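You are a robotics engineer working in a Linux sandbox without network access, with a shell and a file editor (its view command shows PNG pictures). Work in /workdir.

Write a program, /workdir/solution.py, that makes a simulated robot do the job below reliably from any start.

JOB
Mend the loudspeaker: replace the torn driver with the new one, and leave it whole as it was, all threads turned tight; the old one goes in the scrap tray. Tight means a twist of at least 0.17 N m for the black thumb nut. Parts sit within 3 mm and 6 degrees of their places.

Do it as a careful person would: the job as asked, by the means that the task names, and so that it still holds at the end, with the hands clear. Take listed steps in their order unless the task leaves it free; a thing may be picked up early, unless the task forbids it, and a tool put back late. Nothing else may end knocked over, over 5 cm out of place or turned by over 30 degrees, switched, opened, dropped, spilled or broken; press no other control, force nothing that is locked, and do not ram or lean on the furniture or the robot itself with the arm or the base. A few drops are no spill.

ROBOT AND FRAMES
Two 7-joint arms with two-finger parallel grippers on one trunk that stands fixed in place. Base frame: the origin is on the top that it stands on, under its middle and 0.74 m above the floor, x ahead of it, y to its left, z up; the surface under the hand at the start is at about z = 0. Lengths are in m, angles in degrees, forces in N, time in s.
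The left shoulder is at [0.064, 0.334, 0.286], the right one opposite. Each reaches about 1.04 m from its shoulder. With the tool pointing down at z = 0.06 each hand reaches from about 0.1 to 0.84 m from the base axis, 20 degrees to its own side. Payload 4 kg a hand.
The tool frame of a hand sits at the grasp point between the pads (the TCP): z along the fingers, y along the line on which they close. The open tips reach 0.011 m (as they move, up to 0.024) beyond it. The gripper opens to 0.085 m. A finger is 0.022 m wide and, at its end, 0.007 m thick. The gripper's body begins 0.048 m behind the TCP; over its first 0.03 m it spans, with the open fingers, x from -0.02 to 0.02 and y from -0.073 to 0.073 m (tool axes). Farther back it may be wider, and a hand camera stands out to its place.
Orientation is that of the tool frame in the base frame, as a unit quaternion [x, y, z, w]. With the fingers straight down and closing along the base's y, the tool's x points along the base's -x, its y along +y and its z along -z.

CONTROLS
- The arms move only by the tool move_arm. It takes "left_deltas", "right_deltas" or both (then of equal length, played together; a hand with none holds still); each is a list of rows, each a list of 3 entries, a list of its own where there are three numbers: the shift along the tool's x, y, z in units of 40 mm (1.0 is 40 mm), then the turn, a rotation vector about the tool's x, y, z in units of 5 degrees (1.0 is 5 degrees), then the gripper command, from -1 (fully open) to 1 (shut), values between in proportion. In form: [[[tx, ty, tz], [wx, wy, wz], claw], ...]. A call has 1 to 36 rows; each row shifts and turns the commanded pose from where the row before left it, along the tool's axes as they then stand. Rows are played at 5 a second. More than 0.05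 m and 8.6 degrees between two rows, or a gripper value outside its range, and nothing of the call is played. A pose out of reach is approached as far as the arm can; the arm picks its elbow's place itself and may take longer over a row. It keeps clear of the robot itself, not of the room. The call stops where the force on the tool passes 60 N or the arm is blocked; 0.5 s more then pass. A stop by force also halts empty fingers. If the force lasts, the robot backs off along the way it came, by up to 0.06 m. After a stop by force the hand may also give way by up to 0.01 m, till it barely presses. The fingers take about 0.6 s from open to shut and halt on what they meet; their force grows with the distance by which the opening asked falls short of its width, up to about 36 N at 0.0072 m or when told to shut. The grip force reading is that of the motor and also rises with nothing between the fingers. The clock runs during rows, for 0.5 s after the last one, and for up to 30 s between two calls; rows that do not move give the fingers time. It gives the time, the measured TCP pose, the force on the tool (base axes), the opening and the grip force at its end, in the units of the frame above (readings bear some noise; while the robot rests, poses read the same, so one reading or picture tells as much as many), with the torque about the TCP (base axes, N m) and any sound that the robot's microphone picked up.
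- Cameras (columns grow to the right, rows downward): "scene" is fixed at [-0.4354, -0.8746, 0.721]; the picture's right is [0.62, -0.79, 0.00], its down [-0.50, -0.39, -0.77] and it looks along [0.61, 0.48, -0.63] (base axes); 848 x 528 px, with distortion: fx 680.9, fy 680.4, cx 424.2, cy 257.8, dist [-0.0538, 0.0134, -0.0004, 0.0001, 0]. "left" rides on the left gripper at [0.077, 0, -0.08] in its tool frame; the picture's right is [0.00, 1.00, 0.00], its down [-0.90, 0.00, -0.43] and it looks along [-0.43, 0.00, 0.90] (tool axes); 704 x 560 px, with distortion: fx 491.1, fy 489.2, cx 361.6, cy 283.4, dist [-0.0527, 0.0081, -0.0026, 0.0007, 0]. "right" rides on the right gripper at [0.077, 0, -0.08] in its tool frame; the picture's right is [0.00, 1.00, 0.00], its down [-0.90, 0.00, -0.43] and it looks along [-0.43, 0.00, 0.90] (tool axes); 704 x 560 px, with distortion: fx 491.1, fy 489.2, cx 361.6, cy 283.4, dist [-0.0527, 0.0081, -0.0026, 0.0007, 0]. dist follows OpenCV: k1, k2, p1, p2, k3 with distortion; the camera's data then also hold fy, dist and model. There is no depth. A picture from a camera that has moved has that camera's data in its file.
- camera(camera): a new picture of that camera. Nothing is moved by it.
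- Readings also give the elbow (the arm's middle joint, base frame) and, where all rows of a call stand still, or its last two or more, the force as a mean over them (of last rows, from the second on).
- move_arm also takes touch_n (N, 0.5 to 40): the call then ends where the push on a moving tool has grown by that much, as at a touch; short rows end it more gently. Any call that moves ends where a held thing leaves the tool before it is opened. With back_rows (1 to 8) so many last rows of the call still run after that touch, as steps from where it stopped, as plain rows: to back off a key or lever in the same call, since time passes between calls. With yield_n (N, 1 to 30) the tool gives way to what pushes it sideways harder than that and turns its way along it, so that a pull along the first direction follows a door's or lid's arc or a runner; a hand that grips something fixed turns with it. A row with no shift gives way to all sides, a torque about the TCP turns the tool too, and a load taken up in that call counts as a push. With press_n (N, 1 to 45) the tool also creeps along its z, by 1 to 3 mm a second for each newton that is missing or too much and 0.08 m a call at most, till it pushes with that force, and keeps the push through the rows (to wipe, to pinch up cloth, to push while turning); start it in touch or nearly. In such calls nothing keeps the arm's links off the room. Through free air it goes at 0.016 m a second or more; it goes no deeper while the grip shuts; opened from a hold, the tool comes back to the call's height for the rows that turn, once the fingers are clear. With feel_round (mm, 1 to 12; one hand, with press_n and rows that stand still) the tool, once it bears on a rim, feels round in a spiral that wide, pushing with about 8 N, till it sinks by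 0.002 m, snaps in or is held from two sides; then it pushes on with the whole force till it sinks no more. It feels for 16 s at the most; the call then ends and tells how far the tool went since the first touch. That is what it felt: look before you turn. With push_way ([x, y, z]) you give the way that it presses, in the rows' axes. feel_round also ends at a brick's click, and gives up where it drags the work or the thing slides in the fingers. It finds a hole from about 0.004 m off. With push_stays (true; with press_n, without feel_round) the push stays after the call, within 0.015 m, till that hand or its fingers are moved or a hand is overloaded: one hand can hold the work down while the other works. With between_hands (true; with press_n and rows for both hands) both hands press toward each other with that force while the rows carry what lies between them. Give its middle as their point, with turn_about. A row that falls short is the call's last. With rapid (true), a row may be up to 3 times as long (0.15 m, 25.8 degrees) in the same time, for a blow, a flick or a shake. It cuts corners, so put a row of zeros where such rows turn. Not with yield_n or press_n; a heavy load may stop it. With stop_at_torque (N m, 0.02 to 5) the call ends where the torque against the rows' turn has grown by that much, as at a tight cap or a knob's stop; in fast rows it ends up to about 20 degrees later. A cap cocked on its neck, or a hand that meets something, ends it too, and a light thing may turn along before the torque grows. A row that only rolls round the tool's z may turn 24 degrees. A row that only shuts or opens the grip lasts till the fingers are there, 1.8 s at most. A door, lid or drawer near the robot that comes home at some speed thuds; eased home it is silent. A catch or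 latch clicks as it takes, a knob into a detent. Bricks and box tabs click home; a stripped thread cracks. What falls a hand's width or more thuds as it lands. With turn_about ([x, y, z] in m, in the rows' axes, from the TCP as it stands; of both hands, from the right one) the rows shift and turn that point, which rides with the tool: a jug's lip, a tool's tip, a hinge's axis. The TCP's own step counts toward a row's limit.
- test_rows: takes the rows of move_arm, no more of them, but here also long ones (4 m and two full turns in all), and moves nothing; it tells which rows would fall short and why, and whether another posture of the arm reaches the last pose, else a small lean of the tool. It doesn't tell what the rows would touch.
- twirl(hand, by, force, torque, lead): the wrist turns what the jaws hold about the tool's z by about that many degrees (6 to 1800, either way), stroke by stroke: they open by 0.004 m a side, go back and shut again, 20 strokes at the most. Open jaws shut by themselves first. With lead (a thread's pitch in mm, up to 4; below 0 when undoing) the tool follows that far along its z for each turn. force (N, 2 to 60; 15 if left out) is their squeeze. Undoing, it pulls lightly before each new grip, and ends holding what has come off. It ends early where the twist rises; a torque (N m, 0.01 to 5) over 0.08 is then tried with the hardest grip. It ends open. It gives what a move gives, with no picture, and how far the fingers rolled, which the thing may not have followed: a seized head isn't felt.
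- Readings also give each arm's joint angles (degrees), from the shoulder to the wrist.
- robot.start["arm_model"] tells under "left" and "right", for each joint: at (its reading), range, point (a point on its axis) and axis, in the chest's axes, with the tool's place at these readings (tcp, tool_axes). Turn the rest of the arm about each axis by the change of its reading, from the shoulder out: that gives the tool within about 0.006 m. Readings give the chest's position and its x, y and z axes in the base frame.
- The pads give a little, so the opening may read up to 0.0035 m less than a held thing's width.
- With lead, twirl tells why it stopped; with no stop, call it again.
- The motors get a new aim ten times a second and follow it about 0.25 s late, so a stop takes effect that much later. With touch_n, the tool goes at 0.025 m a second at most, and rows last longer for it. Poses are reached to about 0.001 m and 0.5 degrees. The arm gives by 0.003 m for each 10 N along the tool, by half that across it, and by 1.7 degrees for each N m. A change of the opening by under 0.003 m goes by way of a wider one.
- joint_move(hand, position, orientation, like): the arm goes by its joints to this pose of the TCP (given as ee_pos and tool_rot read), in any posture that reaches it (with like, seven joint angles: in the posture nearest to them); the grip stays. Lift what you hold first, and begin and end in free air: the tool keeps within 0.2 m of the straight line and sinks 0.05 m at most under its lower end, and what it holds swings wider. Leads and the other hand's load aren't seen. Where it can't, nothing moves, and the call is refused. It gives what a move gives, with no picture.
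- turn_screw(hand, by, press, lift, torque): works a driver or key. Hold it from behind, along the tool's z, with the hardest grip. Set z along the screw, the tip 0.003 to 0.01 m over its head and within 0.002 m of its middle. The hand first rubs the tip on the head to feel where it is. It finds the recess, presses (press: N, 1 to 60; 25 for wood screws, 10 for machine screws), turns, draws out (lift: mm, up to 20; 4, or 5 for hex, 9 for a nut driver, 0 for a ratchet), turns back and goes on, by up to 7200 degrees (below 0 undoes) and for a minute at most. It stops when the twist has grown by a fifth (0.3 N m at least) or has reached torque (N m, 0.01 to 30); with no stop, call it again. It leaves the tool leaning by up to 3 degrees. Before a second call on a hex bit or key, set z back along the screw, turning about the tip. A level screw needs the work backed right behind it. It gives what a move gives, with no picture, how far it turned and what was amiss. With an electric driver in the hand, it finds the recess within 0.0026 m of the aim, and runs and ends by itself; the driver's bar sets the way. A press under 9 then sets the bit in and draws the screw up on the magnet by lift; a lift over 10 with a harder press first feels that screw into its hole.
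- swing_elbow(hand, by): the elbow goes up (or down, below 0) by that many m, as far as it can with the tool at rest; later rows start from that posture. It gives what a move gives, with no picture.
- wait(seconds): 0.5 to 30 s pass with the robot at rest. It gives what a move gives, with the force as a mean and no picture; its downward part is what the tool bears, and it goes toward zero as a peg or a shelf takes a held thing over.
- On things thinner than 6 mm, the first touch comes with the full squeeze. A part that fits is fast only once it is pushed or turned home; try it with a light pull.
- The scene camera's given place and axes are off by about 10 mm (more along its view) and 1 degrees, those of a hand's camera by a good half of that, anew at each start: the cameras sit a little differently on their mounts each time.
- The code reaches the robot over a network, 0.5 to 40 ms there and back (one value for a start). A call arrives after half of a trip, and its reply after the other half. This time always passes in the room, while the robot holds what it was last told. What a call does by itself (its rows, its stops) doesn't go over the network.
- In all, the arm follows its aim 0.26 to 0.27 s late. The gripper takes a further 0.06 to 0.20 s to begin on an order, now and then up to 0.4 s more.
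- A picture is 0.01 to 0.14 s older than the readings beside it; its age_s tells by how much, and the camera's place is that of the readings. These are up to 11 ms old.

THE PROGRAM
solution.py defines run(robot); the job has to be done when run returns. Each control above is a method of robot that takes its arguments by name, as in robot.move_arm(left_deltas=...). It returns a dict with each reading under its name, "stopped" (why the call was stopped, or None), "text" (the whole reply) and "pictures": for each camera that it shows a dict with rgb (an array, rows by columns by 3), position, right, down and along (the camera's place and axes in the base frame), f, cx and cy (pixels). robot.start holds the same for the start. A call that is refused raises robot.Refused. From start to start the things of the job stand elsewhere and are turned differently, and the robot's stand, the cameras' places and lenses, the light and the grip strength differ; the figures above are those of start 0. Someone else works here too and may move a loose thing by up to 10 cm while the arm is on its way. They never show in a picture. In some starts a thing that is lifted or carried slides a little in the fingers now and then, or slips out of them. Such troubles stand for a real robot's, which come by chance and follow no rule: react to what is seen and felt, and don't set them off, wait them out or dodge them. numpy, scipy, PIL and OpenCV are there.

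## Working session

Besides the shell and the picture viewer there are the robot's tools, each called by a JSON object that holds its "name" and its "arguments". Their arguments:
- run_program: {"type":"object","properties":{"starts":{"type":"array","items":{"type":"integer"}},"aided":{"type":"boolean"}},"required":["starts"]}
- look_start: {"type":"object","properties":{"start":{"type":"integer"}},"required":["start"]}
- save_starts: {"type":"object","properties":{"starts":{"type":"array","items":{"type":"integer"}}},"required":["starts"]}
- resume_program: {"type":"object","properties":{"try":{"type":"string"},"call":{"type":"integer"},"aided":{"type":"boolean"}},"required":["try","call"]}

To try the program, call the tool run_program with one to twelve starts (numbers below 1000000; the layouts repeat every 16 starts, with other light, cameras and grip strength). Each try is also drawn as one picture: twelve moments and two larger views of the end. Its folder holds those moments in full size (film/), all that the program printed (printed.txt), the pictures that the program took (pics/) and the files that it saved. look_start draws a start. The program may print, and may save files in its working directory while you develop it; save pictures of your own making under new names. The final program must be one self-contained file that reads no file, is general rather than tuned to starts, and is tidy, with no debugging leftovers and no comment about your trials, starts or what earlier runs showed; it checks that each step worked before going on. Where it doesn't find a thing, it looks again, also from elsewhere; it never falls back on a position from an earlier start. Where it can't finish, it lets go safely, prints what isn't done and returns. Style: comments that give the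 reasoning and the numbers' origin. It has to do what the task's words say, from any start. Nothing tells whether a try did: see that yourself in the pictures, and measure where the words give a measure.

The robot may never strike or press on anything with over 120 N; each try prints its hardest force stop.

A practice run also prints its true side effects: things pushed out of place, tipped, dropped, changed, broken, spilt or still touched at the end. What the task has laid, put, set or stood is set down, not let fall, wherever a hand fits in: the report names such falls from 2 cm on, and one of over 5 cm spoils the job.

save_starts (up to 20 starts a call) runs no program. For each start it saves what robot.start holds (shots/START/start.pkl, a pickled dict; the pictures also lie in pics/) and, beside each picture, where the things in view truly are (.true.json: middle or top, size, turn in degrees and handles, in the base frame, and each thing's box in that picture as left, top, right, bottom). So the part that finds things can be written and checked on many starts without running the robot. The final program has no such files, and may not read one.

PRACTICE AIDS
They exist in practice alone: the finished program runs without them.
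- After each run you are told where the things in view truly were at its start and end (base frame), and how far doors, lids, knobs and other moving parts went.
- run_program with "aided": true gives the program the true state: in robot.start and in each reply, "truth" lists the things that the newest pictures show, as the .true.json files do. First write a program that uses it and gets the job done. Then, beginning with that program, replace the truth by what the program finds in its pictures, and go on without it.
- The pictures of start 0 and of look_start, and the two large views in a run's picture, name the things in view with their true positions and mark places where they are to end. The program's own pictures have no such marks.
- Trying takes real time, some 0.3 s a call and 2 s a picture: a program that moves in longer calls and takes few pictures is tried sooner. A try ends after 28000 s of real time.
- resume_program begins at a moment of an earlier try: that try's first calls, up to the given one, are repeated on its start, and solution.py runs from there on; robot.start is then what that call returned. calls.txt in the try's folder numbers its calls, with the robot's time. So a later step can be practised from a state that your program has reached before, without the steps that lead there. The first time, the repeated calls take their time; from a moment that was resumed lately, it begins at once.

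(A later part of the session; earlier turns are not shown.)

```bash
cd /workdir && cat dev/src/b_vision.py
```

```text
# ---------------------------------------------------------------- pictures

class Picture:
    """A picture with its camera. mount is the correction of a hand camera's seat: a shift
    and a rotation vector (radians) in the camera's axes."""

    def __init__(self, data, mount=np.zeros(6)):
        self.data = data
        self.size = np.array(data["rgb"].shape[1::-1])
        self.focal = np.array([data["f"], data.get("fy", data["f"])])
        self.middle = np.array([data["cx"], data["cy"]])
        self.dist = np.array(data.get("dist", np.zeros(5)), float)
        self.hidden = np.zeros(data["rgb"].shape[:2], np.uint8)
        self.remount(mount)

    def remount(self, mount):
        given = Rotation.from_matrix(np.c_[self.data["right"], self.data["down"], self.data["along"]])
        self.place = np.array(self.data["position"]) + given.apply(mount[:3])
        self.axes = (given * Rotation.from_rotvec(mount[3:])).as_matrix()

    def ideal(self, points):
        """Where points would show without the lens's distortion, in focal lengths."""
        seen = (points - self.place) @ self.axes
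        return seen[..., :2] / np.maximum(seen[..., 2:], 0.005)

    def pixel(self, points):
        x, y = np.moveaxis(self.ideal(points), -1, 0)
        k1, k2, p1, p2, k3 = self.dist
        r = np.minimum(x * x + y * y, 2)
        gain = 1 + r * (k1 + r * (k2 + r * k3))
        return self.middle + self.focal * np.stack(
            [x * gain + 2 * p1 * x * y + p2 * (r + 2 * x * x),
             y * gain + p1 * (r + 2 * y * y) + 2 * p2 * x * y], -1)

    def rays(self, pixels):
        matrix = np.r_[np.c_[np.diag(self.focal), self.middle], [UP]]
        ideal = cv2.undistortPoints(np.reshape(pixels, (-1, 1, 2)), matrix, self.dist)[:, 0]
        return np.c_[ideal, np.ones(len(ideal))] @ self.axes.T

    def sample(self, image, points, outside=0.0):
        """The image's values where points show, and outside where they are not in view."""
        pixels = np.rint(self.pixel(points))
        inside = ((pixels >= 3) & (pixels < self.size - 3)).all(-1)
        column, row = np.moveaxis(np.clip(pixels, 0, self.size - 1).astype(int), -1, 0)
        return np.where(inside & (self.hidden[row, column] == 0), image[row, column], outside)

    def shows(self, points):
        return self.sample(self.hidden, points, 1) == 0

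    def cover(self, pieces):
        """The pixels taken up by convex pieces, with a seam of 3 px for blur."""
        mask = np.zeros_like(self.hidden)
        for piece in pieces:
            corners = np.clip(self.pixel(piece), -5000, 5000).astype(np.int32)
            cv2.fillConvexPoly(mask, cv2.convexHull(corners), 1)
        return cv2.dilate(mask, np.ones((7, 7), np.uint8))

    @cached_property
    def layers(self):
        """Ratios of colours, which shade and exposure leave alone, and the brightness."""
        r, g, b = cv2.split(cv2.GaussianBlur(self.data["rgb"].astype(np.float32), (0, 0), 0.8))
        grey = (r + g + b) / 3
        warm, red = (r - b) / (r + b + 20), (r - g) / (r + g + 20)
        return {"warm": warm, "red": red, "grey": grey,
                "wood": warm - 3 * np.maximum(red - 0.5 * warm - 0.04, 0),    # warm, but not red
                "light": grey / (cv2.GaussianBlur(grey, (0, 0), 8) + 10)}

    # Under any of the lights, (warm, red) is about (0.35, 0.14) for the cabinet's wood,
    # (0.5, 0.08) for the new cone and (0.58, 0.53) for tray and ring; greys stay under 0.15.
    @cached_property
    def wood(self):
        warm, red = self.layers["warm"], self.layers["red"]
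        return (warm > 0.2) & (red > 0.27 * warm) & (red < 0.62 * warm)

    @cached_property
    def yellow(self):
        return (self.layers["warm"] > 0.33) & (self.layers["red"] < 0.29 * self.layers["warm"])

    @cached_property
    def red(self):
        return self.layers["red"] > 0.33

    def darkness(self, span):
        """How much darker a pixel is than what lies round it, for spots under span px."""
        grey = self.layers["grey"]
        return 1 - grey / (2 + cv2.morphologyEx(grey, cv2.MORPH_CLOSE, np.ones((span, span), np.uint8)))

    @cached_property
    def dots(self):
        """The middles of all small, dark, roundish spots."""
        _, _, stats, middles = cv2.connectedComponentsWithStats((self.darkness(23) > 0.35).astype(np.uint8))
        area = stats[:, cv2.CC_STAT_AREA]
        box = stats[:, cv2.CC_STAT_WIDTH] * stats[:, cv2.CC_STAT_HEIGHT]
        return middles[(area > 8) & (area < 350) & (area > 0.6 * box)]

    @cached_property
    def smooth(self):
        """Pixels without pattern or edge: the table has neither, floor and print have."""
        rough = cv2.GaussianBlur(np.abs(cv2.Laplacian(self.layers["light"], -1, ksize=3)), (0, 0), 2)
        return rough < max(0.05, 2 * np.percentile(rough, 20))

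    @cached_property
    def tone(self):
        return cv2.GaussianBlur(self.layers["warm"], (0, 0), 2)

    def table(self, tone):
        """Pixels of bare table, whose warmth in this camera is tone. Paper, wall and robot
        are warmer by about 0.06; shadows take away less than half of the light."""
        mask = self.smooth & (np.abs(self.tone - tone) < 0.032) & (self.hidden == 0)
        if not mask.any():
            return mask
        shade = self.layers["grey"] / np.median(self.layers["grey"][mask])
        return mask & (shade > 0.55) & (shade < 1.5)


def table_tone(pictures, probes):
    """The table's warmth, from probes most of which lie on it. It is the bluest thing there."""
    values = np.concatenate([p.sample(np.where(p.smooth & (p.layers["grey"] > 45), p.tone, np.nan),
                                      probes, np.nan) for p in pictures])
    values = values[values < 0.15]
    if len(values) < 20:
        return None
    return np.median(values[np.abs(values - np.percentile(values, 20)) < 0.025])


def silhouette(picture, piece):
    """A convex piece's rim as the camera sees it: its corners, those that follow them, and
    the outward normals in the picture."""
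    ideal = picture.ideal(piece)
    first = cv2.convexHull(ideal.astype(np.float32), returnPoints=False)[:, 0]
    second = np.roll(first, -1)
    along = ideal[second] - ideal[first]
    return first, second, along[:, ::-1] * (1, -1) / (length(along)[:, None] + 1e-12)


def rim_points(picture, outline, axes, foot):
    """Points on an outline, 4 px apart, in the thing's frame, with their normals."""
    placed = [piece @ axes.T + foot for piece in outline.pieces]
    rims = [silhouette(picture, piece) for piece in placed]
    points, normals = [], []
    for own, (first, second, normal) in enumerate(rims):
        ideal = picture.ideal(placed[own])
        run = np.r_[0, np.cumsum(length(ideal[second] - ideal[first]) * picture.focal[0] + 1e-9)]
        marks = np.arange(0, run[-1], max(4, run[-1] / 400))
        side = np.searchsorted(run, marks, "right") - 1
        part = ((marks - run[side]) / np.diff(run)[side])[:, None]
        local = outline.pieces[own][first[side]] * (1 - part) + outline.pieces[own][second[side]] * part
        seen = picture.ideal(local @ axes.T + foot)
        keep = np.ones(len(local), bool)
        for other, (corners, _, outward) in enumerate(rims):
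            if other != own:
                beyond = ((seen[:, None] - picture.ideal(placed[other][corners])) * outward).sum(-1)
                beyond = beyond.max(1) * picture.focal[0]
                keep &= beyond < -1 if outline.window else beyond > 1
        points.append(local[keep])
        normals.append(normal[side][keep])
    return np.concatenate(points), np.concatenate(normals)


def edge_offsets(picture, outline, pixels, normals, reach):
    """How far out along each normal the picture has its edge (px); nan where it has none."""
    if not len(pixels):
        return np.zeros(0)
    steps = np.arange(-reach - 3, reach + 3.1, 0.5)
    lines = (pixels[:, None] + normals[:, None] * steps[:, None]).astype(np.float32)
    values = cv2.remap(picture.layers[outline.layer], lines[..., 0], lines[..., 1],
                       cv2.INTER_LINEAR, borderMode=cv2.BORDER_REPLICATE)
    fall = -2 * ndimage.gaussian_filter1d(values, 1.5, axis=1, order=1)
    fall = outline.sign * fall if outline.sign else np.abs(fall)
    peak = (fall >= np.roll(fall, 1, 1)) & (fall >= np.roll(fall, -1, 1)) & (np.abs(steps) <= reach)
    # Of two edges the nearer one is liked better. Grain alone stays under 0.015 a pixel.
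    merit = np.where(peak & (fall > 0.018), fall * (1 - 0.4 * (steps / reach) ** 2), 0)
    best = np.clip(merit.argmax(1), 1, len(steps) - 2)
    before, at, after = (fall[np.arange(len(best)), best + k] for k in (-1, 0, 1))
    offsets = steps[best] + 0.25 * (before - after) / np.minimum(before - 2 * at + after, -1e-9)
    return np.where(merit.max(1) > 0, offsets, np.nan)


def fit(picture, outlines, place, guess, leeway, reach=14):
    """Lay outlines onto the picture's edges. place(values) gives the thing's axes and foot;
    the values stay within about leeway of guess. Returns them and, for each outline, the
    share of its visible points that lie on an edge (0 if hardly any are visible)."""
    guess, leeway = np.array(guess, float), np.array(leeway, float)
    scaled = np.zeros(len(guess))

    def project(points, scaled):
        axes, foot = place(guess + scaled * leeway)
        return picture.pixel(points @ axes.T + foot)

    def measure(span):
        axes, foot = place(guess + scaled * leeway)
        for outline in outlines:
            points, normals = rim_points(picture, outline, axes, foot)
            visible = picture.shows(points @ axes.T + foot)
            points, normals = points[visible], normals[visible]
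            yield points, normals, edge_offsets(picture, outline, project(points, scaled), normals, span)

    for span in (reach, reach, reach / 2, 4, 3):
        points, normals, offsets = map(np.concatenate, zip(*measure(span)))
        found = ~np.isnan(offsets)
        points, normals, offsets = points[found], normals[found], offsets[found]
        start = project(points, scaled)
        slope = np.stack([((project(points, scaled + 0.01 * unit) - start) * normals).sum(1) / 0.01
                          for unit in np.eye(len(guess))], 1)
        step = np.zeros(len(guess))
        for scale in np.geomspace(span, span / 4, 5):    # points far off the rest fade out
            weight = 1 / (1 + ((offsets - slope @ step) / scale) ** 2) ** 2
            step = np.linalg.solve((slope.T * weight) @ slope + np.eye(len(guess)),
                                   (slope.T * weight) @ offsets - scaled)
        scaled = scaled + step
    shares = [np.mean(np.abs(offsets) < 1.5) if len(offsets) > 5 else 0.0 for _, _, offsets in measure(3)]
    return guess + scaled * leeway, np.array(shares)


def standing(z):
    """place() for an upright thing with its foot at height z; the values are x, y (and yaw)."""
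    return lambda values: (spin(values[2] if len(values) > 2 else 0), np.array([*values[:2], z]))


def match_dots(picture, axes, foot, reach):
    """Find the grille's holes within reach of where a pose has them. Returns the grille's
    shift and turn in that pose's frame, and the matched DOTS with their pixels; or None."""
    if len(picture.dots) < 30:
        return None
    eye, rays = (picture.place - foot) @ axes, picture.rays(picture.dots) @ axes
    spots = (eye + rays * (GRILLE.height - eye[2]) / rays[:, 2:])[:, :2]
    tree, best = cKDTree(spots), None
    pattern = np.c_[DOTS[:, :2], np.ones(len(DOTS))]
    crowded = tree.query_ball_point(spots, 4.6 * DOT_STEP, return_length=True) >= 30
    for middle in spots[crowded & (length(spots) < reach)]:
        # Round the middle hole lies a hexagon, which gives the scale and the turn.
        gaps, nearest = tree.query(middle, 7)
        six = np.exp(6j * np.radians(bearing(spots[nearest[1:]] - middle))).sum()
        turn, scale = np.degrees(np.angle(six)) / 6 - 30, gaps[1:].mean() / DOT_STEP
        turn = wrap(turn, 60)
        if not 0.8 < scale < 1.2:
            continue
        mapping = np.r_[scale * spin(turn)[:2, :2].T, [middle]]
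        for count in (19, 37, 61, 61):
            gaps, nearest = tree.query(pattern[:count] @ mapping)
            hit = np.flatnonzero(gaps < 0.0011)
            if len(hit) < 10:
                break
            mapping = np.linalg.lstsq(pattern[hit], spots[nearest[hit]], rcond=None)[0]
        if len(hit) >= (34 if best is None else len(best[2]) + 1):
            best = middle, turn, DOTS[hit], picture.dots[nearest[hit]]
    return best


def fit_dots(picture, place, guess, leeway, points, pixels):
    def errors(scaled):
        axes, foot = place(guess + scaled * leeway)
        return np.r_[(picture.pixel(points @ axes.T + foot) - pixels).ravel(), scaled]
    return guess + least_squares(errors, np.zeros(len(guess)), loss="soft_l1").x * leeway


def seeds(picture, image, z, size, near, reach, least):
    """Places within reach of near where a patch of that size at height z is rich in image."""
    step = size / 6
    line = np.arange(-reach, reach + step, step)
    grid = block(near[0] + line, near[1] + line, z)
    rich = ndimage.uniform_filter(picture.sample(image, grid).reshape(len(line), -1), 5).ravel()
    rich[length(grid[:, :2] - near[:2]) > reach] = 0
    found = []
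    while rich.max() > least and len(found) < 12:
        best = grid[rich.argmax(), :2]
        patch = (length(grid[:, :2] - best) < 0.7 * size) & (rich > 0.9 * rich.max())
        found.append(grid[patch, :2].mean(0))
        rich[length(grid[:, :2] - best) < size] = 0
    return found


def beside(picture, outline, axes, foot, distance):
    """Points that show that far outside an outline (inside, if distance is below 0)."""
    points, normals = rim_points(picture, outline, axes, foot)
    keep = slice(None, None, max(1, len(points) // 40))
    return points[keep] @ axes.T + foot + distance * normals[keep] @ picture.axes[:, :2].T


def find_boxes(picture, outline, colour, table, near, reach, period):
    """Cabinets or trays within reach of near, as (score, (x, y, yaw)), the best first. The
    colour must fill the outline, and round it must be table: that rules out the leaflet's
    drawings and the wooden table next door. period is the shape's symmetry."""
    found = []
    shifts = block(*[np.arange(-0.06, 0.061, 0.006)] * 2, 0)[:, None]
    around = table.astype(np.float32) - colour
    for seed in seeds(picture, colour, 0.7 * outline.pieces[0][:, 2].max(), 0.1, near, reach, 0.25):
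        best = (0, None)
        seam = max(0.011, 9 * length(picture.place - np.r_[seed, 0]) / picture.focal[0])
        for yaw in range(0, period, 10):
            inner, outer = (beside(picture, outline, spin(yaw), np.r_[seed, 0], d) for d in (-0.007, seam))
            score = (np.maximum(picture.sample(around, outer + shifts, 0.3).mean(1), 0)
                     * picture.sample(colour, inner + shifts, 0.3).mean(1))
            if score.max() > best[0]:
                best = score.max(), np.r_[seed + shifts[score.argmax(), 0, :2], yaw]
        if best[0] > 0.2:
            found.append(best)
    found.sort(key=lambda item: -item[0])
    return [(score, pose) for k, (score, pose) in enumerate(found)
            if all(length(pose[:2] - other[:2]) > 0.12 for _, other in found[:k])]


def fit_part(picture, kind, foot, yaw=0.0, reach=14):
    """Foot and yaw of an upright part close to foot, or None."""
    if kind is GRILLE:
        match = match_dots(picture, spin(yaw), foot, reach * 0.0006)
        if match is None:
            return None
        guess = np.r_[foot[:2] + spin(yaw)[:2, :2] @ match[0], yaw + match[1]]
        values = fit_dots(picture, standing(foot[2]), guess, np.array([0.01, 0.01, 10]), *match[2:])
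        # The holes repeat every 60 degrees and the lugs every 120: see which way these lie.
        turns = (0, -60 * np.sign(match[1] or 1))
        lugs = [fit(picture, [LUGS], standing(foot[2]), values + (0, 0, turn),
                    (1e-5, 1e-5, 0.01), 4)[1][0] for turn in turns]
        return np.r_[values[:2], foot[2]], values[2] + turns[int(lugs[1] > lugs[0] + 0.08)]
    values, shares = fit(picture, kind.outlines, standing(foot[2]), foot[:2], (0.01, 0.01), reach)
    return (np.r_[values, foot[2]], yaw) if shares.min() > 0.55 else None
```

```bash
cd /workdir && cat dev/src/c_arm.py dev/src/d_bench.py
```

```text
# ---------------------------------------------------------------- the arms

# Link lengths are those of robot.start["arm_model"]. The elbow folds till the wrist is 0.243
# from the shoulder and stretches till it is 0.735; a few mm of that are left unused.
SHOULDER_Z, UPPER_ARM, FOREARM, HAND = 0.2858, 0.4208, 0.3143, 0.3095
NEAREST, FARTHEST = 0.250, 0.730
COLUMNS = {"left": np.array([0.06, 0.33]), "right": np.array([0.06, -0.33])}
CAMERA = np.array([0.077, 0, -0.08])
CAMERA_AXES = np.array([[0, -0.903, -0.43], [1, 0, 0], [0, -0.43, 0.903]])
FULL_OPENING, FINGER_HALF = 0.085, 0.011
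SPARE = 0.012    # how much wider than a part the fingers open for it


def finger_end(opening):
    """How far the finger ends stand beyond the TCP; they swing on links of 57 mm."""
    return np.sqrt(0.0571 ** 2 - (opening / 2 - 0.0049) ** 2) - 0.0334


def hand_pieces(opening):
    """The hand as convex pieces in the tool frame; the two fingers come first."""
    end, inner, knuckle = finger_end(opening), opening / 2, 0.0635 + 0.13 * opening
    across = (-FINGER_HALF, 0, FINGER_HALF)
    finger = np.concatenate([block(across, (inner, inner + thick), end - up) for up, thick in
                             ((0, 0.007), (0.007, 0.0075), (0.015, 0.0115), (0.026, 0.014), (0.038, 0.014))])
    links = np.r_[block((-0.014, 0.014), (inner - 0.004, inner + 0.027), end - 0.04),
                  block((-0.02, 0.02), (0.01, knuckle), (-0.05, -0.085))]
    body = np.r_[block((0.065, 0.1), (-0.02, 0.02), (-0.08, -0.115)),      # the camera
                 block(-0.058, (-0.025, 0.025), (-0.085, -0.122)),         # the cable box
                 block(0.085, (-0.047, 0, 0.047), (-0.145, -0.17)),        # the wrist's own camera
                 np.concatenate([circle(0.046, -up, count=8) for up in (0.1, 0.17, 0.24, HAND)])]
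    return [finger, finger * (1, -1, 1), links, links * (1, -1, 1), body]


def placed(points, poses):
    """Points of the tool frame in the base frame, for each of some poses."""
    return np.einsum("pij,nj->pni", down(poses[:, 3], poses[:, 4]), points) + poses[:, None, :3]


def raised(pose, by):
    return pose + np.array([0, 0, by, 0, 0])


def poses_with(point, at, yaw, tilt):
    """The poses that bring a point of the tool frame to at."""
    yaw, tilt = np.broadcast_arrays(np.atleast_1d(yaw), tilt)
    return np.c_[at - (down(yaw, tilt) @ np.asarray(point)[..., None])[..., 0], yaw, tilt]


@dataclass
class Hold:
    """How a part sits in the fingers: its foot in the tool frame, the tool's tilt at which it
    is upright, and its yaw less the tool's."""
    part: Part
    foot: np.ndarray
    tilt: float
    turn: float

    @classmethod
    def planned(cls, part, tilt, turn=0.0):
        """A tilted finger's corner dips, so it grips higher; but at least the part's top 5 mm."""
        kind = part.kind
        grip = np.clip(kind.floor + FINGER_HALF * abs(np.sin(np.radians(tilt))), kind.grip, kind.height - 0.005)
        return cls(part, UP * finger_end(kind.width) - down(0, tilt).T @ UP * grip, tilt, turn)

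    def axes(self):
        return down(0, self.tilt).T @ spin(self.turn)

    def poses(self, foot, yaw):
        return poses_with(self.foot, foot, yaw, self.tilt)


class Arm:
    """One arm. The robot takes steps from the pose that it was last told, which it does not
    report; aim is the estimate of it, kept true by the readings after each free move."""

    def __init__(self, robot, side):
        self.robot, self.side, self.column = robot, side, COLUMNS[side]
        self.hand = 1 if side == "right" else -1    # the arms' joints turn in mirror image
        self.mount = None                           # the camera's true seat, once measured
        self.tone = None                            # the table's warmth in that camera
        self.hold = None
        self.read(robot.start)
        self.opening = min(self.width, FULL_OPENING)
        self.resync()

    def read(self, reply):
        self.place = np.array(reply[self.side + "_ee_pos"])
        self.axes = Rotation.from_quat(reply[self.side + "_tool_rot"]).as_matrix()
        self.width = reply[self.side + "_gripper_width"]
        self.joints = np.array(reply[self.side + "_joint angles"])
        self.elbow = np.array(reply[self.side + "_elbow"])
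        self.force = np.array(reply[self.side + "_ft_force"])

    def measured(self):
        """The pose as read; of its yaws, 360 apart, the one that fits the last joint."""
        rough = bearing(self.place[:2] - self.column) + self.hand * self.joints[6]
        yaw = rough + wrap(bearing(self.axes[:, 1]) + 90 - rough)
        return np.r_[self.place, yaw, np.degrees(np.arctan2(self.axes[:2, 2] @ heading(yaw), -self.axes[2, 2]))]

    def resync(self):
        self.pose, self.aim, self.trust = self.measured(), (self.place, self.axes), 1.0

    def outward(self, poses):
        return bearing(poses[..., :2] - self.column)

    def unwound(self, poses):
        """The same poses with the yaws that the last joint reaches from its middle."""
        poses = np.array(poses, float)
        poses[..., 3] = self.outward(poses) + wrap(poses[..., 3] - self.outward(poses))
        return poses

    def links(self, poses):
        """Shoulder, elbow (on top), wrist and TCP for each pose."""
        shoulder = np.r_[self.column, SHOULDER_Z]
        reach = poses[:, :3] - HAND * down(poses[:, 3], poses[:, 4])[:, :, 2] - shoulder
        span, out = length(reach), length(reach[:, :2])
        lift = np.arctan2(reach[:, 2], out) + np.arccos(np.clip(
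            (span ** 2 + UPPER_ARM ** 2 - FOREARM ** 2) / (2 * span * UPPER_ARM), -1, 1))
        elbow = UPPER_ARM * np.c_[reach[:, :2] * (np.cos(lift) / out)[:, None], np.sin(lift)]
        return np.stack([0 * reach, elbow, reach, poses[:, :3] - shoulder], 1) + shoulder

    def strain(self, poses):
        """0 for poses that are easy for the arm, about 1 near its limits and inf beyond."""
        shoulder, elbow, wrist, tcp = np.moveaxis(self.links(poses), 1, 0)
        span = length(wrist - shoulder)
        bend = np.degrees(np.arccos(np.clip(((wrist - elbow) * (tcp - wrist)).sum(1) / FOREARM / HAND, -1, 1)))
        roll = np.abs(wrap(poses[:, 3] - self.outward(poses)))
        cost = (np.maximum(0.30 - span, 0) / 0.05 + np.maximum(span - 0.705, 0) / 0.025
                + np.maximum(25 - bend, 0) / 15 + (roll / 190) ** 4 + (poses[:, 4] / 30) ** 2)
        # The wrist bends by 117 degrees at most and rolls by 175, some of which a tilt uses up.
        able = ((span > NEAREST) & (span < FARTHEST) & (bend > 10) & (bend < 112)
                & (roll < 161 - np.abs(poses[:, 4])) & (np.abs(self.outward(poses)) < 150))
        return np.where(able, cost, np.inf)

    def within_reach(self, poses):
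        """The poses, raised or lowered as far as the elbow's range asks."""
        wrist = self.links(poses)[:, 2]
        out, high = length(wrist[:, :2] - self.column), wrist[:, 2] - SHOULDER_Z
        lowest = np.where(out < NEAREST + 0.01, np.sqrt(np.maximum((NEAREST + 0.01) ** 2 - out ** 2, 0)), -1)
        highest = np.sqrt(np.maximum((FARTHEST - 0.001) ** 2 - out ** 2, 0))
        return poses + np.outer(np.clip(high, lowest, highest) - high, np.eye(5)[2])

    def rows(self, poses):
        rows, (place, axes) = [], self.aim
        claw = float(np.clip(1 - 2 * self.opening / FULL_OPENING, -1, 1))
        for pose in poses:
            ahead = down(pose[3], pose[4])
            turn = Rotation.from_matrix(axes.T @ ahead).as_rotvec(degrees=True)
            rows.append([np.round(axes.T @ (pose[:3] - place) / 0.04, 6).tolist(),
                         np.round(turn / 5, 6).tolist(), claw])
            place, axes = pose[:3], ahead
        return rows

    def first_short(self, poses):
        """The number of the first pose that the robot says it would not reach, or None."""
        reply = self.robot.test_rows(**{self.side + "_deltas": self.rows(poses)})
        short = re.search(r"fall short\D*(\d+)", reply["text"])
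        return int(short.group(1)) - 1 if short else None

    def play(self, poses, **options):
        """One row for each pose. True if the touch or torque that options ask for ended it."""
        for first in range(0, len(poses), 36):
            chunk = poses[first:first + 36]
            reply = self.robot.move_arm(**{self.side + "_deltas": self.rows(chunk)}, **options)
            self.read(reply)
            if reply["stopped"]:
                self.resync()
                if "left the tool" in reply["stopped"]:
                    raise Dropped("it left the fingers")
                if "asked" not in reply["stopped"]:
                    raise Trouble(reply["stopped"])
                if "line" in reply["stopped"]:    # only descents and lifts are played by touch
                    self.pose = np.r_[chunk[-1][:2], self.place[2], chunk[-1][3:]]
                    self.aim = self.pose[:3], down(*self.pose[3:])
                return True
            self.pose = np.array(chunk[-1])
            self.aim = self.pose[:3], down(*self.pose[3:])
        return False

    def astray(self):
        """Whether the hand is farther from its aim than loads and the last mm explain."""
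        return (length(self.place - self.aim[0]) > 0.007
                or Rotation.from_matrix(self.aim[1].T @ self.axes).magnitude() > np.radians(3))

    def steps(self, corners, step, turn=7.5):
        poses, last = [], self.pose
        for corner in corners:
            change = corner - last
            count = int(max(length(change[:3]) / step, length(change[3:]) / turn)) + 1
            poses += [last + change * (k + 1) / count for k in range(count)]
            last = corner
        return poses

    def move(self, *corners, step=0.04):
        """Go through free air, and rest long enough for a sharp, true picture."""
        self.play(self.steps(corners, step) + [corners[-1]] * 2)
        if self.astray():
            self.play([corners[-1]] * 4)
        if self.astray():
            self.resync()
            raise Trouble(f"the {self.side} arm fell short")
        # Each move ends a fresh half mm off, so a reading counts fully only after a stop.
        place, axes = self.aim
        error = Rotation.from_matrix(axes.T @ self.axes).as_rotvec()
        self.aim = (place + self.trust * (self.place - place),
                    axes @ Rotation.from_rotvec(self.trust * error).as_matrix())
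        self.trust = max(0.4, self.trust / 2)

    def home_in(self, pose):
        """Go to pose again and again till the reading is within 0.4 mm and 0.3 degrees of it."""
        for _ in range(5):
            self.move(pose, step=0.02)
            error = self.measured() - pose
            if length(error[:2]) < 0.0004 and abs(error[2]) < 0.0008 and abs(wrap(error[3])) < 0.3:
                return

    def creep(self, z, step=0.0012, force=3.0):
        """Go straight up or down to height z; True if the tool met something on the way.
        A stop comes 0.26 s late, so rows of 1.2 mm add some 5 N to the force."""
        return self.play(self.steps([raised(self.pose, z - self.pose[2])], step), touch_n=force)

    def grip(self, opening):
        if abs(opening - self.opening) > 1e-4:
            self.opening = opening
            self.aim, aim = (self.pose[:3], down(*self.pose[3:])), self.aim
            self.play([self.pose])    # a row of zeros lasts till the fingers are there
            self.aim = aim

    def grips(self, kind):
        return self.opening == 0 and -0.004 < self.width - kind.width < 0.003

    def raise_elbow(self):
        """An elbow that has drifted sideways sweeps over things; on top it is out of the way."""
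        if abs(self.joints[2]) > 40:
            self.read(self.robot.swing_elbow(hand=self.side, by=0.4))
            self.resync()

    def covers(self):
        """The arm's links as convex pieces, to be left out of other cameras' pictures."""
        joints = [np.r_[self.column, 0.06], np.r_[self.column, SHOULDER_Z], self.elbow,
                  self.place - HAND * self.axes[:, 2], self.place - 0.08 * self.axes[:, 2]]
        ball = np.concatenate([circle(np.cos(a), np.sin(a), count=10) for a in np.radians([-60, -20, 20, 60])])
        return [np.r_[a + radius * ball, b + radius * ball]
                for a, b, radius in zip(joints, joints[1:], (0.06, 0.075, 0.07, 0.09))]


# ---------------------------------------------------------------- what is known of the table

CELL, LEVEL = 0.01, 0.035
CORNER = np.array([-0.6, -1.1])
CELLS = block(*[np.arange(count) * CELL + start for count, start in zip((165, 220), CORNER)], 0).reshape(165, 220, 3)
LEVELS = 8       # 0.28 in all; the leaflet, which is the tallest thing, is 0.265 high
HIGH = 0.33      # at this height of the TCP the hand and its load pass over everything
PROBES = np.concatenate([circle(radius, 0, at) for radius in (0.08, 0.12, 0.16, 0.2, 0.25)
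                         for at in (*COLUMNS.values(), (0, 0))])


def from_post(points, at, radius, top):
    return np.maximum(length(points[..., :2] - at[:2]) - radius, points[..., 2] - top)


def from_edges(points, pose, half):
    return (np.abs((points[..., :2] - pose[:2]) @ spin(pose[2])[:2, :2]) - half).max(-1)


def from_stands(points):
    """Distance to the arms' columns, and to the pole between them with its foot and bracket.
    The pole leans back by 15 degrees."""
    lean = np.clip(points[..., 2] - 0.08, 0, 0.8) * np.tan(np.radians(15))
    return np.min([*(from_post(points, at, 0.047, 0.34) for at in COLUMNS.values()),
                   *(np.maximum(from_post(points, at, 0.065, 0.34), 0.2 - points[..., 2]) for at in COLUMNS.values()),
                   from_post(points, np.zeros(2), 0.047, 0.07),
                   np.maximum(from_edges(points, np.array([-0.03, 0, 0]), (0.095, 0.033)), points[..., 2] - 0.12),
                   np.hypot(points[..., 0] + lean, points[..., 1]) - 0.025], 0)


def signed_distance(inside):
    return CELL * (ndimage.distance_transform_edt(inside) - ndimage.distance_transform_edt(~inside))


def cell_of(points):
    index = np.clip(np.rint((points[..., :2] - CORNER) / CELL).astype(int), 0, np.array(CELLS.shape[:2]) - 1)
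    return index[..., 0], index[..., 1]


class Bench:
    """Where the things of the job are, and a map of the rest: the space that a camera has
    looked through onto bare table is empty, and all other space is suspect."""

    def __init__(self, open_spots):
        self.nuts = [Part(f"nut {k + 1}", NUT, socket=np.r_[stud, NUT_HOME]) for k, stud in enumerate(STUDS)]
        self.grille = Part("the grille", GRILLE, socket=UP * GRILLE.seat)
        self.ring = Part("the spacer ring", RING, socket=UP * RING.seat)
        self.torn = Part("the torn driver", DRIVER, socket=UP * DRIVER.seat)
        self.new = Part("the new driver", DRIVER)
        self.parts = [*self.nuts, self.grille, self.ring, self.torn, self.new]
        self.cabinet = self.tray = None    # each (x, y, yaw)
        self.open_spots = open_spots       # where the hands began, which is clear of the wall
        self.empty = np.zeros((LEVELS, *CELLS.shape[:2]), bool)
        self.shunned = []                  # spots that turned out not to be bare
        self.refresh()

    def in_cabinet(self, socket):
        return np.r_[self.cabinet[:2], 0] + spin(self.cabinet[2]) @ socket

    def set_cabinet(self, pose):
        self.cabinet = pose
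        for part in self.mounted():
            part.foot, part.yaw = self.in_cabinet(part.socket), pose[2]

    def mounted(self):
        return [part for part in self.parts if part.socket is not None]

    def loose(self):
        return [part for part in self.parts if part.socket is None and part.foot is not None]

    def carve(self, picture, tone):
        table = picture.table(tone)
        for level in range(LEVELS):
            self.empty[level] |= picture.sample(table, CELLS + UP * level * LEVEL) > 0

    def footprints(self, margin):
        """The cells on or beside the things whose shape is known."""
        near = from_stands(CELLS + UP * 0.05) < margin
        if self.cabinet is not None:
            near |= from_edges(CELLS, self.cabinet, CABINET_HALF + 0.014) < margin
        if self.tray is not None:
            near |= from_edges(CELLS, self.tray, TRAY_HALF) < margin
        for part in self.loose():
            near |= from_post(CELLS, part.foot, part.kind.radius, 1) < margin
        return near

    def refresh(self):
        """Work out, level by level, how far each cell is from suspect space."""
        self.bare = ndimage.binary_opening(ndimage.binary_closing(self.empty[0]), iterations=2)
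        # Over all things only the wall is in the way, and it lies beyond the table's edge.
        room = [circle(0.1, 0, at, 12)[:, :2] for at in (*COLUMNS.values(), *self.open_spots)]
        known = self.footprints(0.025)
        if self.cabinet is not None:
            patches, _ = ndimage.label(self.bare | known)
            self.bare &= patches == patches[cell_of(self.cabinet)]
            room += [circle(0.2, 0, self.cabinet[:2], 12)[:, :2], CELLS[self.bare][:, :2]]
        corners = np.stack(cell_of(np.concatenate(room))[::-1], 1).astype(np.int32)
        room = cv2.fillConvexPoly(np.zeros(CELLS.shape[:2], np.uint8), cv2.convexHull(corners), 1) > 0
        # Things stand on the table, so what is empty low down is empty higher up as well.
        clear = np.logical_or.accumulate(self.empty | known, 0)
        self.leeway = np.array([signed_distance(ndimage.binary_closing(level, iterations=2) & room)
                                for level in clear] + [signed_distance(room)])

    def suspicion(self, points):
        """How near some points come to suspect space: 0 at 2 cm from it, 1 at 3 cm within."""
        level = np.clip((points[..., 2] / LEVEL).astype(int), 0, LEVELS)
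        return np.maximum(0.02 - self.leeway[(level, *cell_of(points))].min(-1), 0) / 0.05

    def gaps(self, points, but):
        """For each known thing but one, how far the points are from it."""
        yield points[..., 2]
        if self.cabinet is not None:
            yield np.maximum(from_edges(points, self.cabinet, CABINET_HALF), points[..., 2] - CABINET_TOP)
            yield from_post(points, self.in_cabinet(np.array([0, -0.06, 0])), 0.028, 0.045)    # terminals
            for stud in STUDS:
                yield from_post(points, self.in_cabinet(np.r_[stud, 0]), 0.003, STUD_TOP)
        if self.tray is not None:
            yield np.maximum(np.abs(from_edges(points, self.tray, TRAY_HALF - 0.003)) - 0.004,
                             points[..., 2] - TRAY_RIM)
        for part in self.parts:
            # Ring and driver lie within the studs, and the fingers go round them.
            if part is not but and part.foot is not None and (part.socket is None or part.kind in (NUT, GRILLE)):
                radius = 0.029 if part.kind is GRILLE and part.socket is not None else part.kind.radius
                yield from_post(points, part.foot, radius, part.foot[2] + part.kind.height)

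    def hazard(self, poses, opening, but=None, load=None):
        """The cost of the hand's nearness to things at each pose, inf where it would touch.
        load is points, in the tool frame, of what it carries."""
        if not len(poses):
            return np.zeros(0)
        points = placed(np.concatenate(hand_pieces(opening) + ([] if load is None else [load])), poses)
        stands = from_stands(points).min(1)
        cost = np.where(stands > 0.008, 2 * (np.maximum(0.05 - stands, 0) / 0.04) ** 2, np.inf)
        for gap in self.gaps(points, but):
            gap = gap.min(1)
            cost += np.where(gap > 0.0008, (np.maximum(0.02 - gap, 0) / 0.02) ** 2, np.inf)
        return cost + 2 * self.suspicion(points)

    def spots(self, kind):
        """Bare places to park a part, and what speaks against each: little room round it, a
        long way from the cabinet, or something unknown in between (the leaflet's far side)."""
        rim = signed_distance(self.bare | self.footprints(0.02))[::2, ::2].ravel() - kind.radius
        room = signed_distance(~self.footprints(0))[::2, ::2].ravel() - kind.radius
        cells = CELLS[::2, ::2].reshape(-1, 3)
        good = self.bare[::2, ::2].ravel() & (rim > 0.015) & (room > 0.025)
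        for spot in self.shunned:
            good &= length(cells - spot) > 0.05
        cells, rim, room = cells[good], rim[good], room[good]
        way = np.r_[self.cabinet[:2], 0] - cells
        between = self.leeway[0][cell_of(cells[:, None] + way[:, None] * np.linspace(0, 1, 20)[:, None])].min(1)
        cost = (np.maximum(0.07 - rim, 0) / 0.03 + np.maximum(0.06 - room, 0) / 0.02
                + 3 * length(way) + np.maximum(-between, 0) / 0.01)
        order = np.argsort(cost)[:400]
        return cells[order], cost[order]
```

```bash
cd /workdir && cat dev/base.py dev/e8.py; cat dev/c1.py; cat dev/mont.py dev/pk.py
```

```text
import numpy as np, cv2, time
from scipy.spatial.transform import Rotation as Rot
np.set_printoptions(precision=4, suppress=True, linewidth=200)
LOG=open('log.txt','w')
def log(*a): print(*a,file=LOG,flush=True)
def wrap(a): return (a+180)%360-180
def down(yaw,tilt=0):
    a=np.radians(yaw); x=np.array([np.cos(a),np.sin(a),0]); z=np.array([0,0,-1.]); return np.c_[x,np.cross(z,x),z]@Rot.from_euler('y',tilt,degrees=True).as_matrix()
def cl(w): return float(np.clip(1-2*w/0.085,-1,1))
def tip(w): return 0.0235-0.0569+np.sqrt(0.0571**2-(w/2-0.0049)**2)
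class Arm:
    def __init__(s, robot, side):
        s.r=robot; s.side=side; s.take(robot.start); s.sg=1 if side=='right' else -1; s.claw=1.0 if robot.start[side+'_finger_force']>5 else cl(s.w)
        s.sh=np.array([0.06,-0.33*s.sg,0.2858]); s.P=s.p.copy(); s.A=s.R.copy()
    def posture(s,p,R):
        W=np.array(p)-0.3095*R[:,2]-s.sh; az=np.arctan2(W[1],W[0]); r=np.hypot(W[0],W[1]); d=np.linalg.norm(W)
        q4=np.arccos(np.clip((d*d-0.4208**2-0.3143**2)/(2*0.4208*0.3143),-1,1))
        q2=np.arctan2(r,W[2])-np.arctan2(0.3143*np.sin(q4),0.4208+0.3143*np.cos(q4))
        M=Rot.from_euler('ZY',[az,q2+q4]).inv()*Rot.from_matrix(R@np.diag([-1,-1,1]))
        a,b,c=M.as_euler('ZYZ',degrees=True)
        return np.array([np.degrees(az)*s.sg,np.degrees(q2),0,np.degrees(q4),-s.sg*a,b,-s.sg*c])
    def take(s,rep):
        s.last=rep
        s.p=np.array(rep[s.side+'_ee_pos']); s.R=Rot.from_quat(rep[s.side+'_tool_rot']).as_matrix()
        s.f=np.array(rep[s.side+'_ft_force']); s.t=np.array(rep[s.side+'_wrist_torque']); s.w=rep[s.side+'_gripper_width']
        s.q=np.array(rep[s.side+'_joint angles'])
        return rep
    def yaw(s): return np.degrees(np.arctan2(s.R[1,0],s.R[0,0]))
    def show(s,tag=''):
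        ex=' | '.join(l for l in s.last['text'].split('\n') if not l.startswith(('left_','right_','chest','time_s')) and 'joints allow' not in l)
        log(tag,'t%.0f'%s.last['time_s'],np.round(s.p*1000,1),'yaw %.1f'%s.yaw(),'f',s.f,'tz',s.t[2],'w',s.w,s.last[s.side+'_finger_force'],'q3',round(s.q[2]),ex[:90])
    def play(s,rows,**k):
        for i in range(0,len(rows),36):
            P0=s.P.copy()
            for sh,tu,_ in rows[i:i+36]:
                s.P=s.P+s.A@np.array(sh)*0.04; s.A=s.A@Rot.from_rotvec(np.array(tu)*5,degrees=True).as_matrix()
            rep=s.take(s.r.move_arm(**{s.side+'_deltas':rows[i:i+36]},**k))
            if rep['stopped'] or 'press_n' in k:
                d=s.P-P0
                if np.linalg.norm(d)>1e-4 and 'feel_round' not in k: d/=np.linalg.norm(d); s.P=P0+d*((s.p-P0)@d)
                else: s.P=s.p.copy()
                if 'stop_at_torque' in k: s.A=down(s.yaw())
                break
            if np.linalg.norm(s.P-s.p)>0.006 or Rot.from_matrix(s.A.T@s.R).magnitude()>0.03:
                log('RESYNC',s.P-s.p,rep['text'][-200:]); s.P=s.p.copy(); s.A=s.R.copy()
        return rep
    def go(s,p,R=None,step=0.04,ang=8,**k):
        R=s.A if R is None else R
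        p=np.array(p,float); rv=Rot.from_matrix(s.A.T@R).as_rotvec()
        n=int(max(1,np.ceil(np.linalg.norm(p-s.P)/step),np.ceil(np.degrees(np.linalg.norm(rv))/ang)))
        rows=[];Rc=s.A
        for i in range(n):
            rows.append([list(Rc.T@(p-s.P)/n/0.04),list(np.degrees(rv)/n/5),s.claw])
            Rc=Rc@Rot.from_rotvec(rv/n).as_matrix()
        return s.play(rows,**k)
    def z(s,z,**k): return s.go([s.P[0],s.P[1],z],**k)
    def roll(s,deg,dz=0,step=8.5,**k):
        n=int(np.ceil(abs(deg)/step)); return s.play([[[0,0,-dz/n/0.04],[0,0,deg/n/5],s.claw]]*n,**k)
    def jump(s,p,R):
        q=s.posture(p,R); s.P=np.array(p,float); s.A=R
        return s.take(s.r.joint_move(hand=s.side,position=[float(v) for v in p],orientation=list(Rot.from_matrix(R).as_quat()),like=list(q)))
    def grip(s,width):
        s.claw=cl(width); return s.still()
    def still(s,n=1,**k): return s.play([[[0,0,0],[0,0,0],s.claw]]*n,**k)
    def cam(s,tag=None):
        r=s.r.camera(camera=s.side)
        if tag:
            import pickle; pickle.dump(dict(pic=r['pictures'][s.side],p=s.p,R=s.R,w=s.w,truth=r.get('truth')),open(f"cam_{s.last['time_s']:06.1f}_{tag}.pkl",'wb'))
        return r
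CAM=np.array([0.077,0,-0.08]); ALONG=np.array([-0.43,0,0.903])
def look_pose(target,dist,R):
    return np.array(target)-R@(CAM+ALONG*dist)
def truth(rep,name):
    return [t for t in rep.get('truth',[]) if name in t['name'] and 'centre' in t]
def tr(rep,*names):
    log('   truth',[(t['name'][-6:],t['centre'],t['yaw'],t['tilt']) for t in rep.get('truth',[]) if 'centre' in t and any(n in t['name'] for n in names)])
def near(rep,name,xy):
    t=truth(rep,name); return min(t,key=lambda k:np.linalg.norm(np.array(k['centre'][:2])-xy))
def run(robot):
    a=Arm(robot,'left'); b=Arm(robot,'right'); Z=[0,0,0]
    C=np.array([0.251,-0.260]); N=[C+0.044*np.array([np.cos(t),np.sin(t)]) for t in np.radians([90,-30,210])]
    b.jump([0.26,-0.66,0.3],down(-60)); a.jump([0.3,-0.15,0.33],down(-80))
    def st(tag):
        r=a.cam(); c=truth(r,'cabinet'); k=near(r,'nut',n); log('  ',tag,'t%.0f'%a.last['time_s'],np.round(a.p*1000,1),'yaw %.1f'%a.yaw(),'tz',a.t[2],'f',a.f,'nut',k['centre'],k['yaw'],'cab',c[0]['centre'][:2] if c else None,c[0]['yaw'] if c else None,[v for kk,v in a.last.items() if 'sound' in kk or 'heard' in kk])
    def stroke(deg,**k):
        m=int(np.ceil(abs(deg)/11)); a.claw=1; a.still(); a.play([[[0,0,deg/360000/m/0.04],[0,0,deg/m/5],1]]*m,**k)
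    def back(y):
        d=(a.yaw()-y); d=d%360 if abs(wrap(d))>1 and back.sg>0 else -((-d)%360)
        a.claw=cl(0.032); a.still(); m=int(np.ceil(abs(d)/11)); dz=(a.P[2]-0.1355)
        a.play([[[0,0,dz/m/0.04],[0,0,d/m/5],a.claw]]*m)
    n=N[0]
    a.grip(0.036); a.go([*n,0.17],down(-70)); a.roll(100,step=11); a.z(0.1355,step=0.01); a.grip(0); a.still(3); st('grip')
    for j in range(14): a.play([[Z,[0,0,-1/5],1]]*2+[[Z,Z,1]]*3); log('undo',round(a.yaw(),1),a.t[2])
    st('undone'); stroke(-172); st('stroke'); back.sg=1; back(-170); stroke(-200); st('stroke')
    a.play([[[0,0,200/360000/18/0.04],[0,0,200/18/5],1]]*18); back.sg=-1; back(30); stroke(200,stop_at_torque=0.1); log(a.last['text'][-330:]); st('fast'); a.still(3); st('held')
    back(30); a.grip(0); a.still(3); st('regrip')
    for j in range(12): a.play([[Z,[0,0,1/5],1]]*2+[[Z,Z,1]]*3); log('do',round(a.yaw(),1),a.t[2],a.f)
    st('tight')
    for j in range(10): a.play([[Z,[0,0,2/5],1]]*2+[[Z,Z,1]]*3); log('do',round(a.yaw(),1),a.t[2],a.f,'crack' in a.last['text'])
    st('over'); a.grip(0.036); a.z(0.17); n=np.array(near(a.cam(),'nut',N[1])['centre'][:2])
    a.go([*n,0.17],down(-70)); a.roll(100,step=11); a.z(0.1355,step=0.01); back.sg=1
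    for i in range(12):
        stroke(-200)
        if i<11: back(-170)
    a.z(0.155,step=0.0015,touch_n=3); a.show('pull'); st('free'); a.z(0.165); n=np.array(near(a.cam('nut_held'),'nut',n)['centre'][:2]); n=a.P[:2].copy()
    for o in [(0,0),(1,0),(2,0),(3,0),(0,1),(0,2),(0,3),(-2,0),(0,-2)]:
        a.go([*(n+np.array(o)/1000),0.147]); a.z(0.131,step=0.001,touch_n=4); 
        if o==(0,0): log(a.last['text'][-300:])
        st('try %s'%(o,)); a.z(0.15,step=0.004)
    a.go([*n,0.147]); a.z(0.131,step=0.001,touch_n=4); st('on'); back.sg=-1
    for i in range(14):
        stroke(200,stop_at_torque=0.1); s=a.last['stopped']; st('stroke %d %s'%(i,bool(s)))
        if s: break
        back(30)
    a.still(3); st('held')
    for j in range(4):
        a.play([[Z,[0,0,1/5],1]]*30,stop_at_torque=0.1); st('slow'); a.still(3); st('held')
    a.grip(0.036); a.z(0.17); n=np.array(near(a.cam(),'nut',N[2])['centre'][:2])
    a.go([*n,0.17],down(-70)); a.roll(60,step=11); a.z(0.1355,step=0.01); stroke(-150); a.grip(0.032)
    a.take(robot.twirl(hand='left',by=360,force=15,torque=0.24,lead=1.0)); a.P=a.p.copy(); a.A=a.R.copy(); log(a.last['text'][-400:]); st('twirl')
    a.grip(0); a.still(3)
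    for j in range(10): a.play([[Z,[0,0,-1/5],1]]*2+[[Z,Z,1]]*3); log('undo',round(a.yaw(),1),a.t[2])
    a.grip(0.036); a.z(0.2)
import glob,pickle,cv2,numpy as np
from scipy.spatial.transform import Rotation as Rot
from scipy.optimize import least_squares
from scipy.spatial import cKDTree
np.set_printoptions(precision=3, suppress=True, linewidth=200)
class Pic:
    def __init__(s,d,fix=np.zeros(6)):
        s.d=d; s.rgb=d['rgb']; R=Rot.from_matrix(np.c_[d['right'],d['down'],d['along']]).as_matrix()
        s.t=d['position']+R@fix[:3]; s.R=R@Rot.from_rotvec(fix[3:]).as_matrix()
        s.K=np.array([[d['f'],0,d['cx']],[0,d['fy'],d['cy']],[0,0,1]]); s.k=np.array(d['dist'])
    def px(s,P):
        c=(P-s.t)@s.R; x=c[...,0]/c[...,2];y=c[...,1]/c[...,2];r=x*x+y*y;k1,k2,p1,p2,k3=s.k
        g=1+r*(k1+r*(k2+r*k3))
        return np.stack([s.K[0,0]*(x*g+2*p1*x*y+p2*(r+2*x*x))+s.K[0,2],s.K[1,1]*(y*g+p1*(r+2*y*y)+2*p2*x*y)+s.K[1,2]],-1)
    def at(s,uv,z):
        n=cv2.undistortPoints(np.array(uv,float).reshape(-1,1,2),s.K,s.k)[:,0]; d=np.c_[n,np.ones(len(n))]@s.R.T
        return s.t+d*((z-s.t[2])/d[:,2:])
def dots(p):
    g=cv2.GaussianBlur(p.rgb.mean(2).astype('f4'),(0,0),0.7); bg=cv2.morphologyEx(g,cv2.MORPH_CLOSE,cv2.getStructuringElement(2,(23,23)))
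    d=1-g/(bg+2); n,l,st,c=cv2.connectedComponentsWithStats((d>0.35).astype('u1'))
    return np.array([c[i] for i in range(1,n) if 12<st[i,4]<350 and st[i,4]>0.62*st[i,2]*st[i,3]])
def pattern(rad,yaw): return np.array([[0,0]]+[[rad[k-1]*np.cos(a),rad[k-1]*np.sin(a)] for k in range(1,5) for a in np.arange(6*k)*2*np.pi/(6*k)+yaw])
if __name__=='__main__':
  for st in (14,30,46,62):
    D=[pickle.load(open(f,'rb'))['pic'] for f in sorted(glob.glob(f'runs/008_start{st}/cam_*cal.pkl'))]
    obs=[]
    for d in D:
        p=Pic(d); uv=dots(p); P=p.at(uv,0.109)[:,:2]; T=cKDTree(P); best=(0,)
        for c in P:
            if np.linalg.norm(c-[0.251,-0.26])>0.015: continue
            for sp in (0.005,0.0052,0.0054,0.0056):
                dd,ii=T.query(pattern(sp*np.arange(1,5),np.pi/2)+c); sc=np.exp(-(dd/0.001)**2).sum()
                if sc>best[0]: best=(sc,dd,ii)
        ok=best[1]<0.0015; obs.append((ok,uv[best[2]][ok]))
    def res(x,free=True):
        pat=np.c_[pattern(x[9:13],x[8])+x[6:8],np.full(61,0.109+x[13])]
        out=[]
        for d,(ok,uv) in zip(D,obs):
            d=dict(d,cx=d['cx']+x[14],cy=d['cy']+x[15]); out.append((Pic(d,x[:6]).px(pat[ok])-uv).ravel())
        return np.r_[np.concatenate(out),x[13]*1e6,x[14:16]*100]
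    r=least_squares(res,np.r_[np.zeros(6),0.251,-0.26,np.pi/2,0.0052*np.arange(1,5),0,0,0],x_scale='jac',loss='soft_l1',f_scale=0.5); x=r.x
    k=np.cumsum([0]+[2*o[0].sum() for o in obs])
    print(st,[int(o[0].sum()) for o in obs],'t',x[:3]*1000,'r',np.degrees(x[3:6]),'c',x[6:8]*1000,'yaw %.2f'%np.degrees(x[8]),'rad',x[9:13]*1000,'rms %.2f'%r.fun.std())
    print('   mean res',np.array([r.fun[a:b].reshape(-1,2).mean(0) for a,b in zip(k,k[1:])]).ravel())
import sys,cv2,numpy as np
# mont.py out cols scale files...
out,cols,sc=sys.argv[1],int(sys.argv[2]),float(sys.argv[3])
ims=[]
for f in sys.argv[4:]:
    crop=None
    if ':' in f: f,c=f.split(':'); crop=list(map(int,c.split(',')))
    i=cv2.imread(f)
    if crop: i=i[crop[1]:crop[3],crop[0]:crop[2]]
    i=cv2.resize(i,None,fx=sc,fy=sc,interpolation=cv2.INTER_CUBIC if sc>1 else cv2.INTER_AREA)
    cv2.putText(i,f.split('/')[-1][:-4],(4,14),0,0.45,(0,255,255),1); ims.append(i)
h=max(i.shape[0] for i in ims);w=max(i.shape[1] for i in ims)
rows=(len(ims)+cols-1)//cols
M=np.zeros((rows*h,cols*w,3),np.uint8)
for k,i in enumerate(ims): M[k//cols*h:k//cols*h+i.shape[0],k%cols*w:k%cols*w+i.shape[1]]=i
cv2.imwrite(out,M)
import sys,pickle,cv2,numpy as np
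out,cols,sc=sys.argv[1],int(sys.argv[2]),float(sys.argv[3])
ims=[]
for f in sys.argv[4:]:
    i=pickle.load(open(f,'rb'))['pic']['rgb'][:,:,::-1]
    i=cv2.resize(i,None,fx=sc,fy=sc,interpolation=cv2.INTER_AREA); i=(255*(i/255.)**0.8).astype('u1')
    cv2.putText(i,f.split('/')[-1][4:-4],(4,14),0,0.45,(0,255,255),1); ims.append(i)
while len(ims)%cols: ims.append(ims[0]*0)
cv2.imwrite(out,np.vstack([np.hstack(ims[k:k+cols]) for k in range(0,len(ims),cols)]))
```

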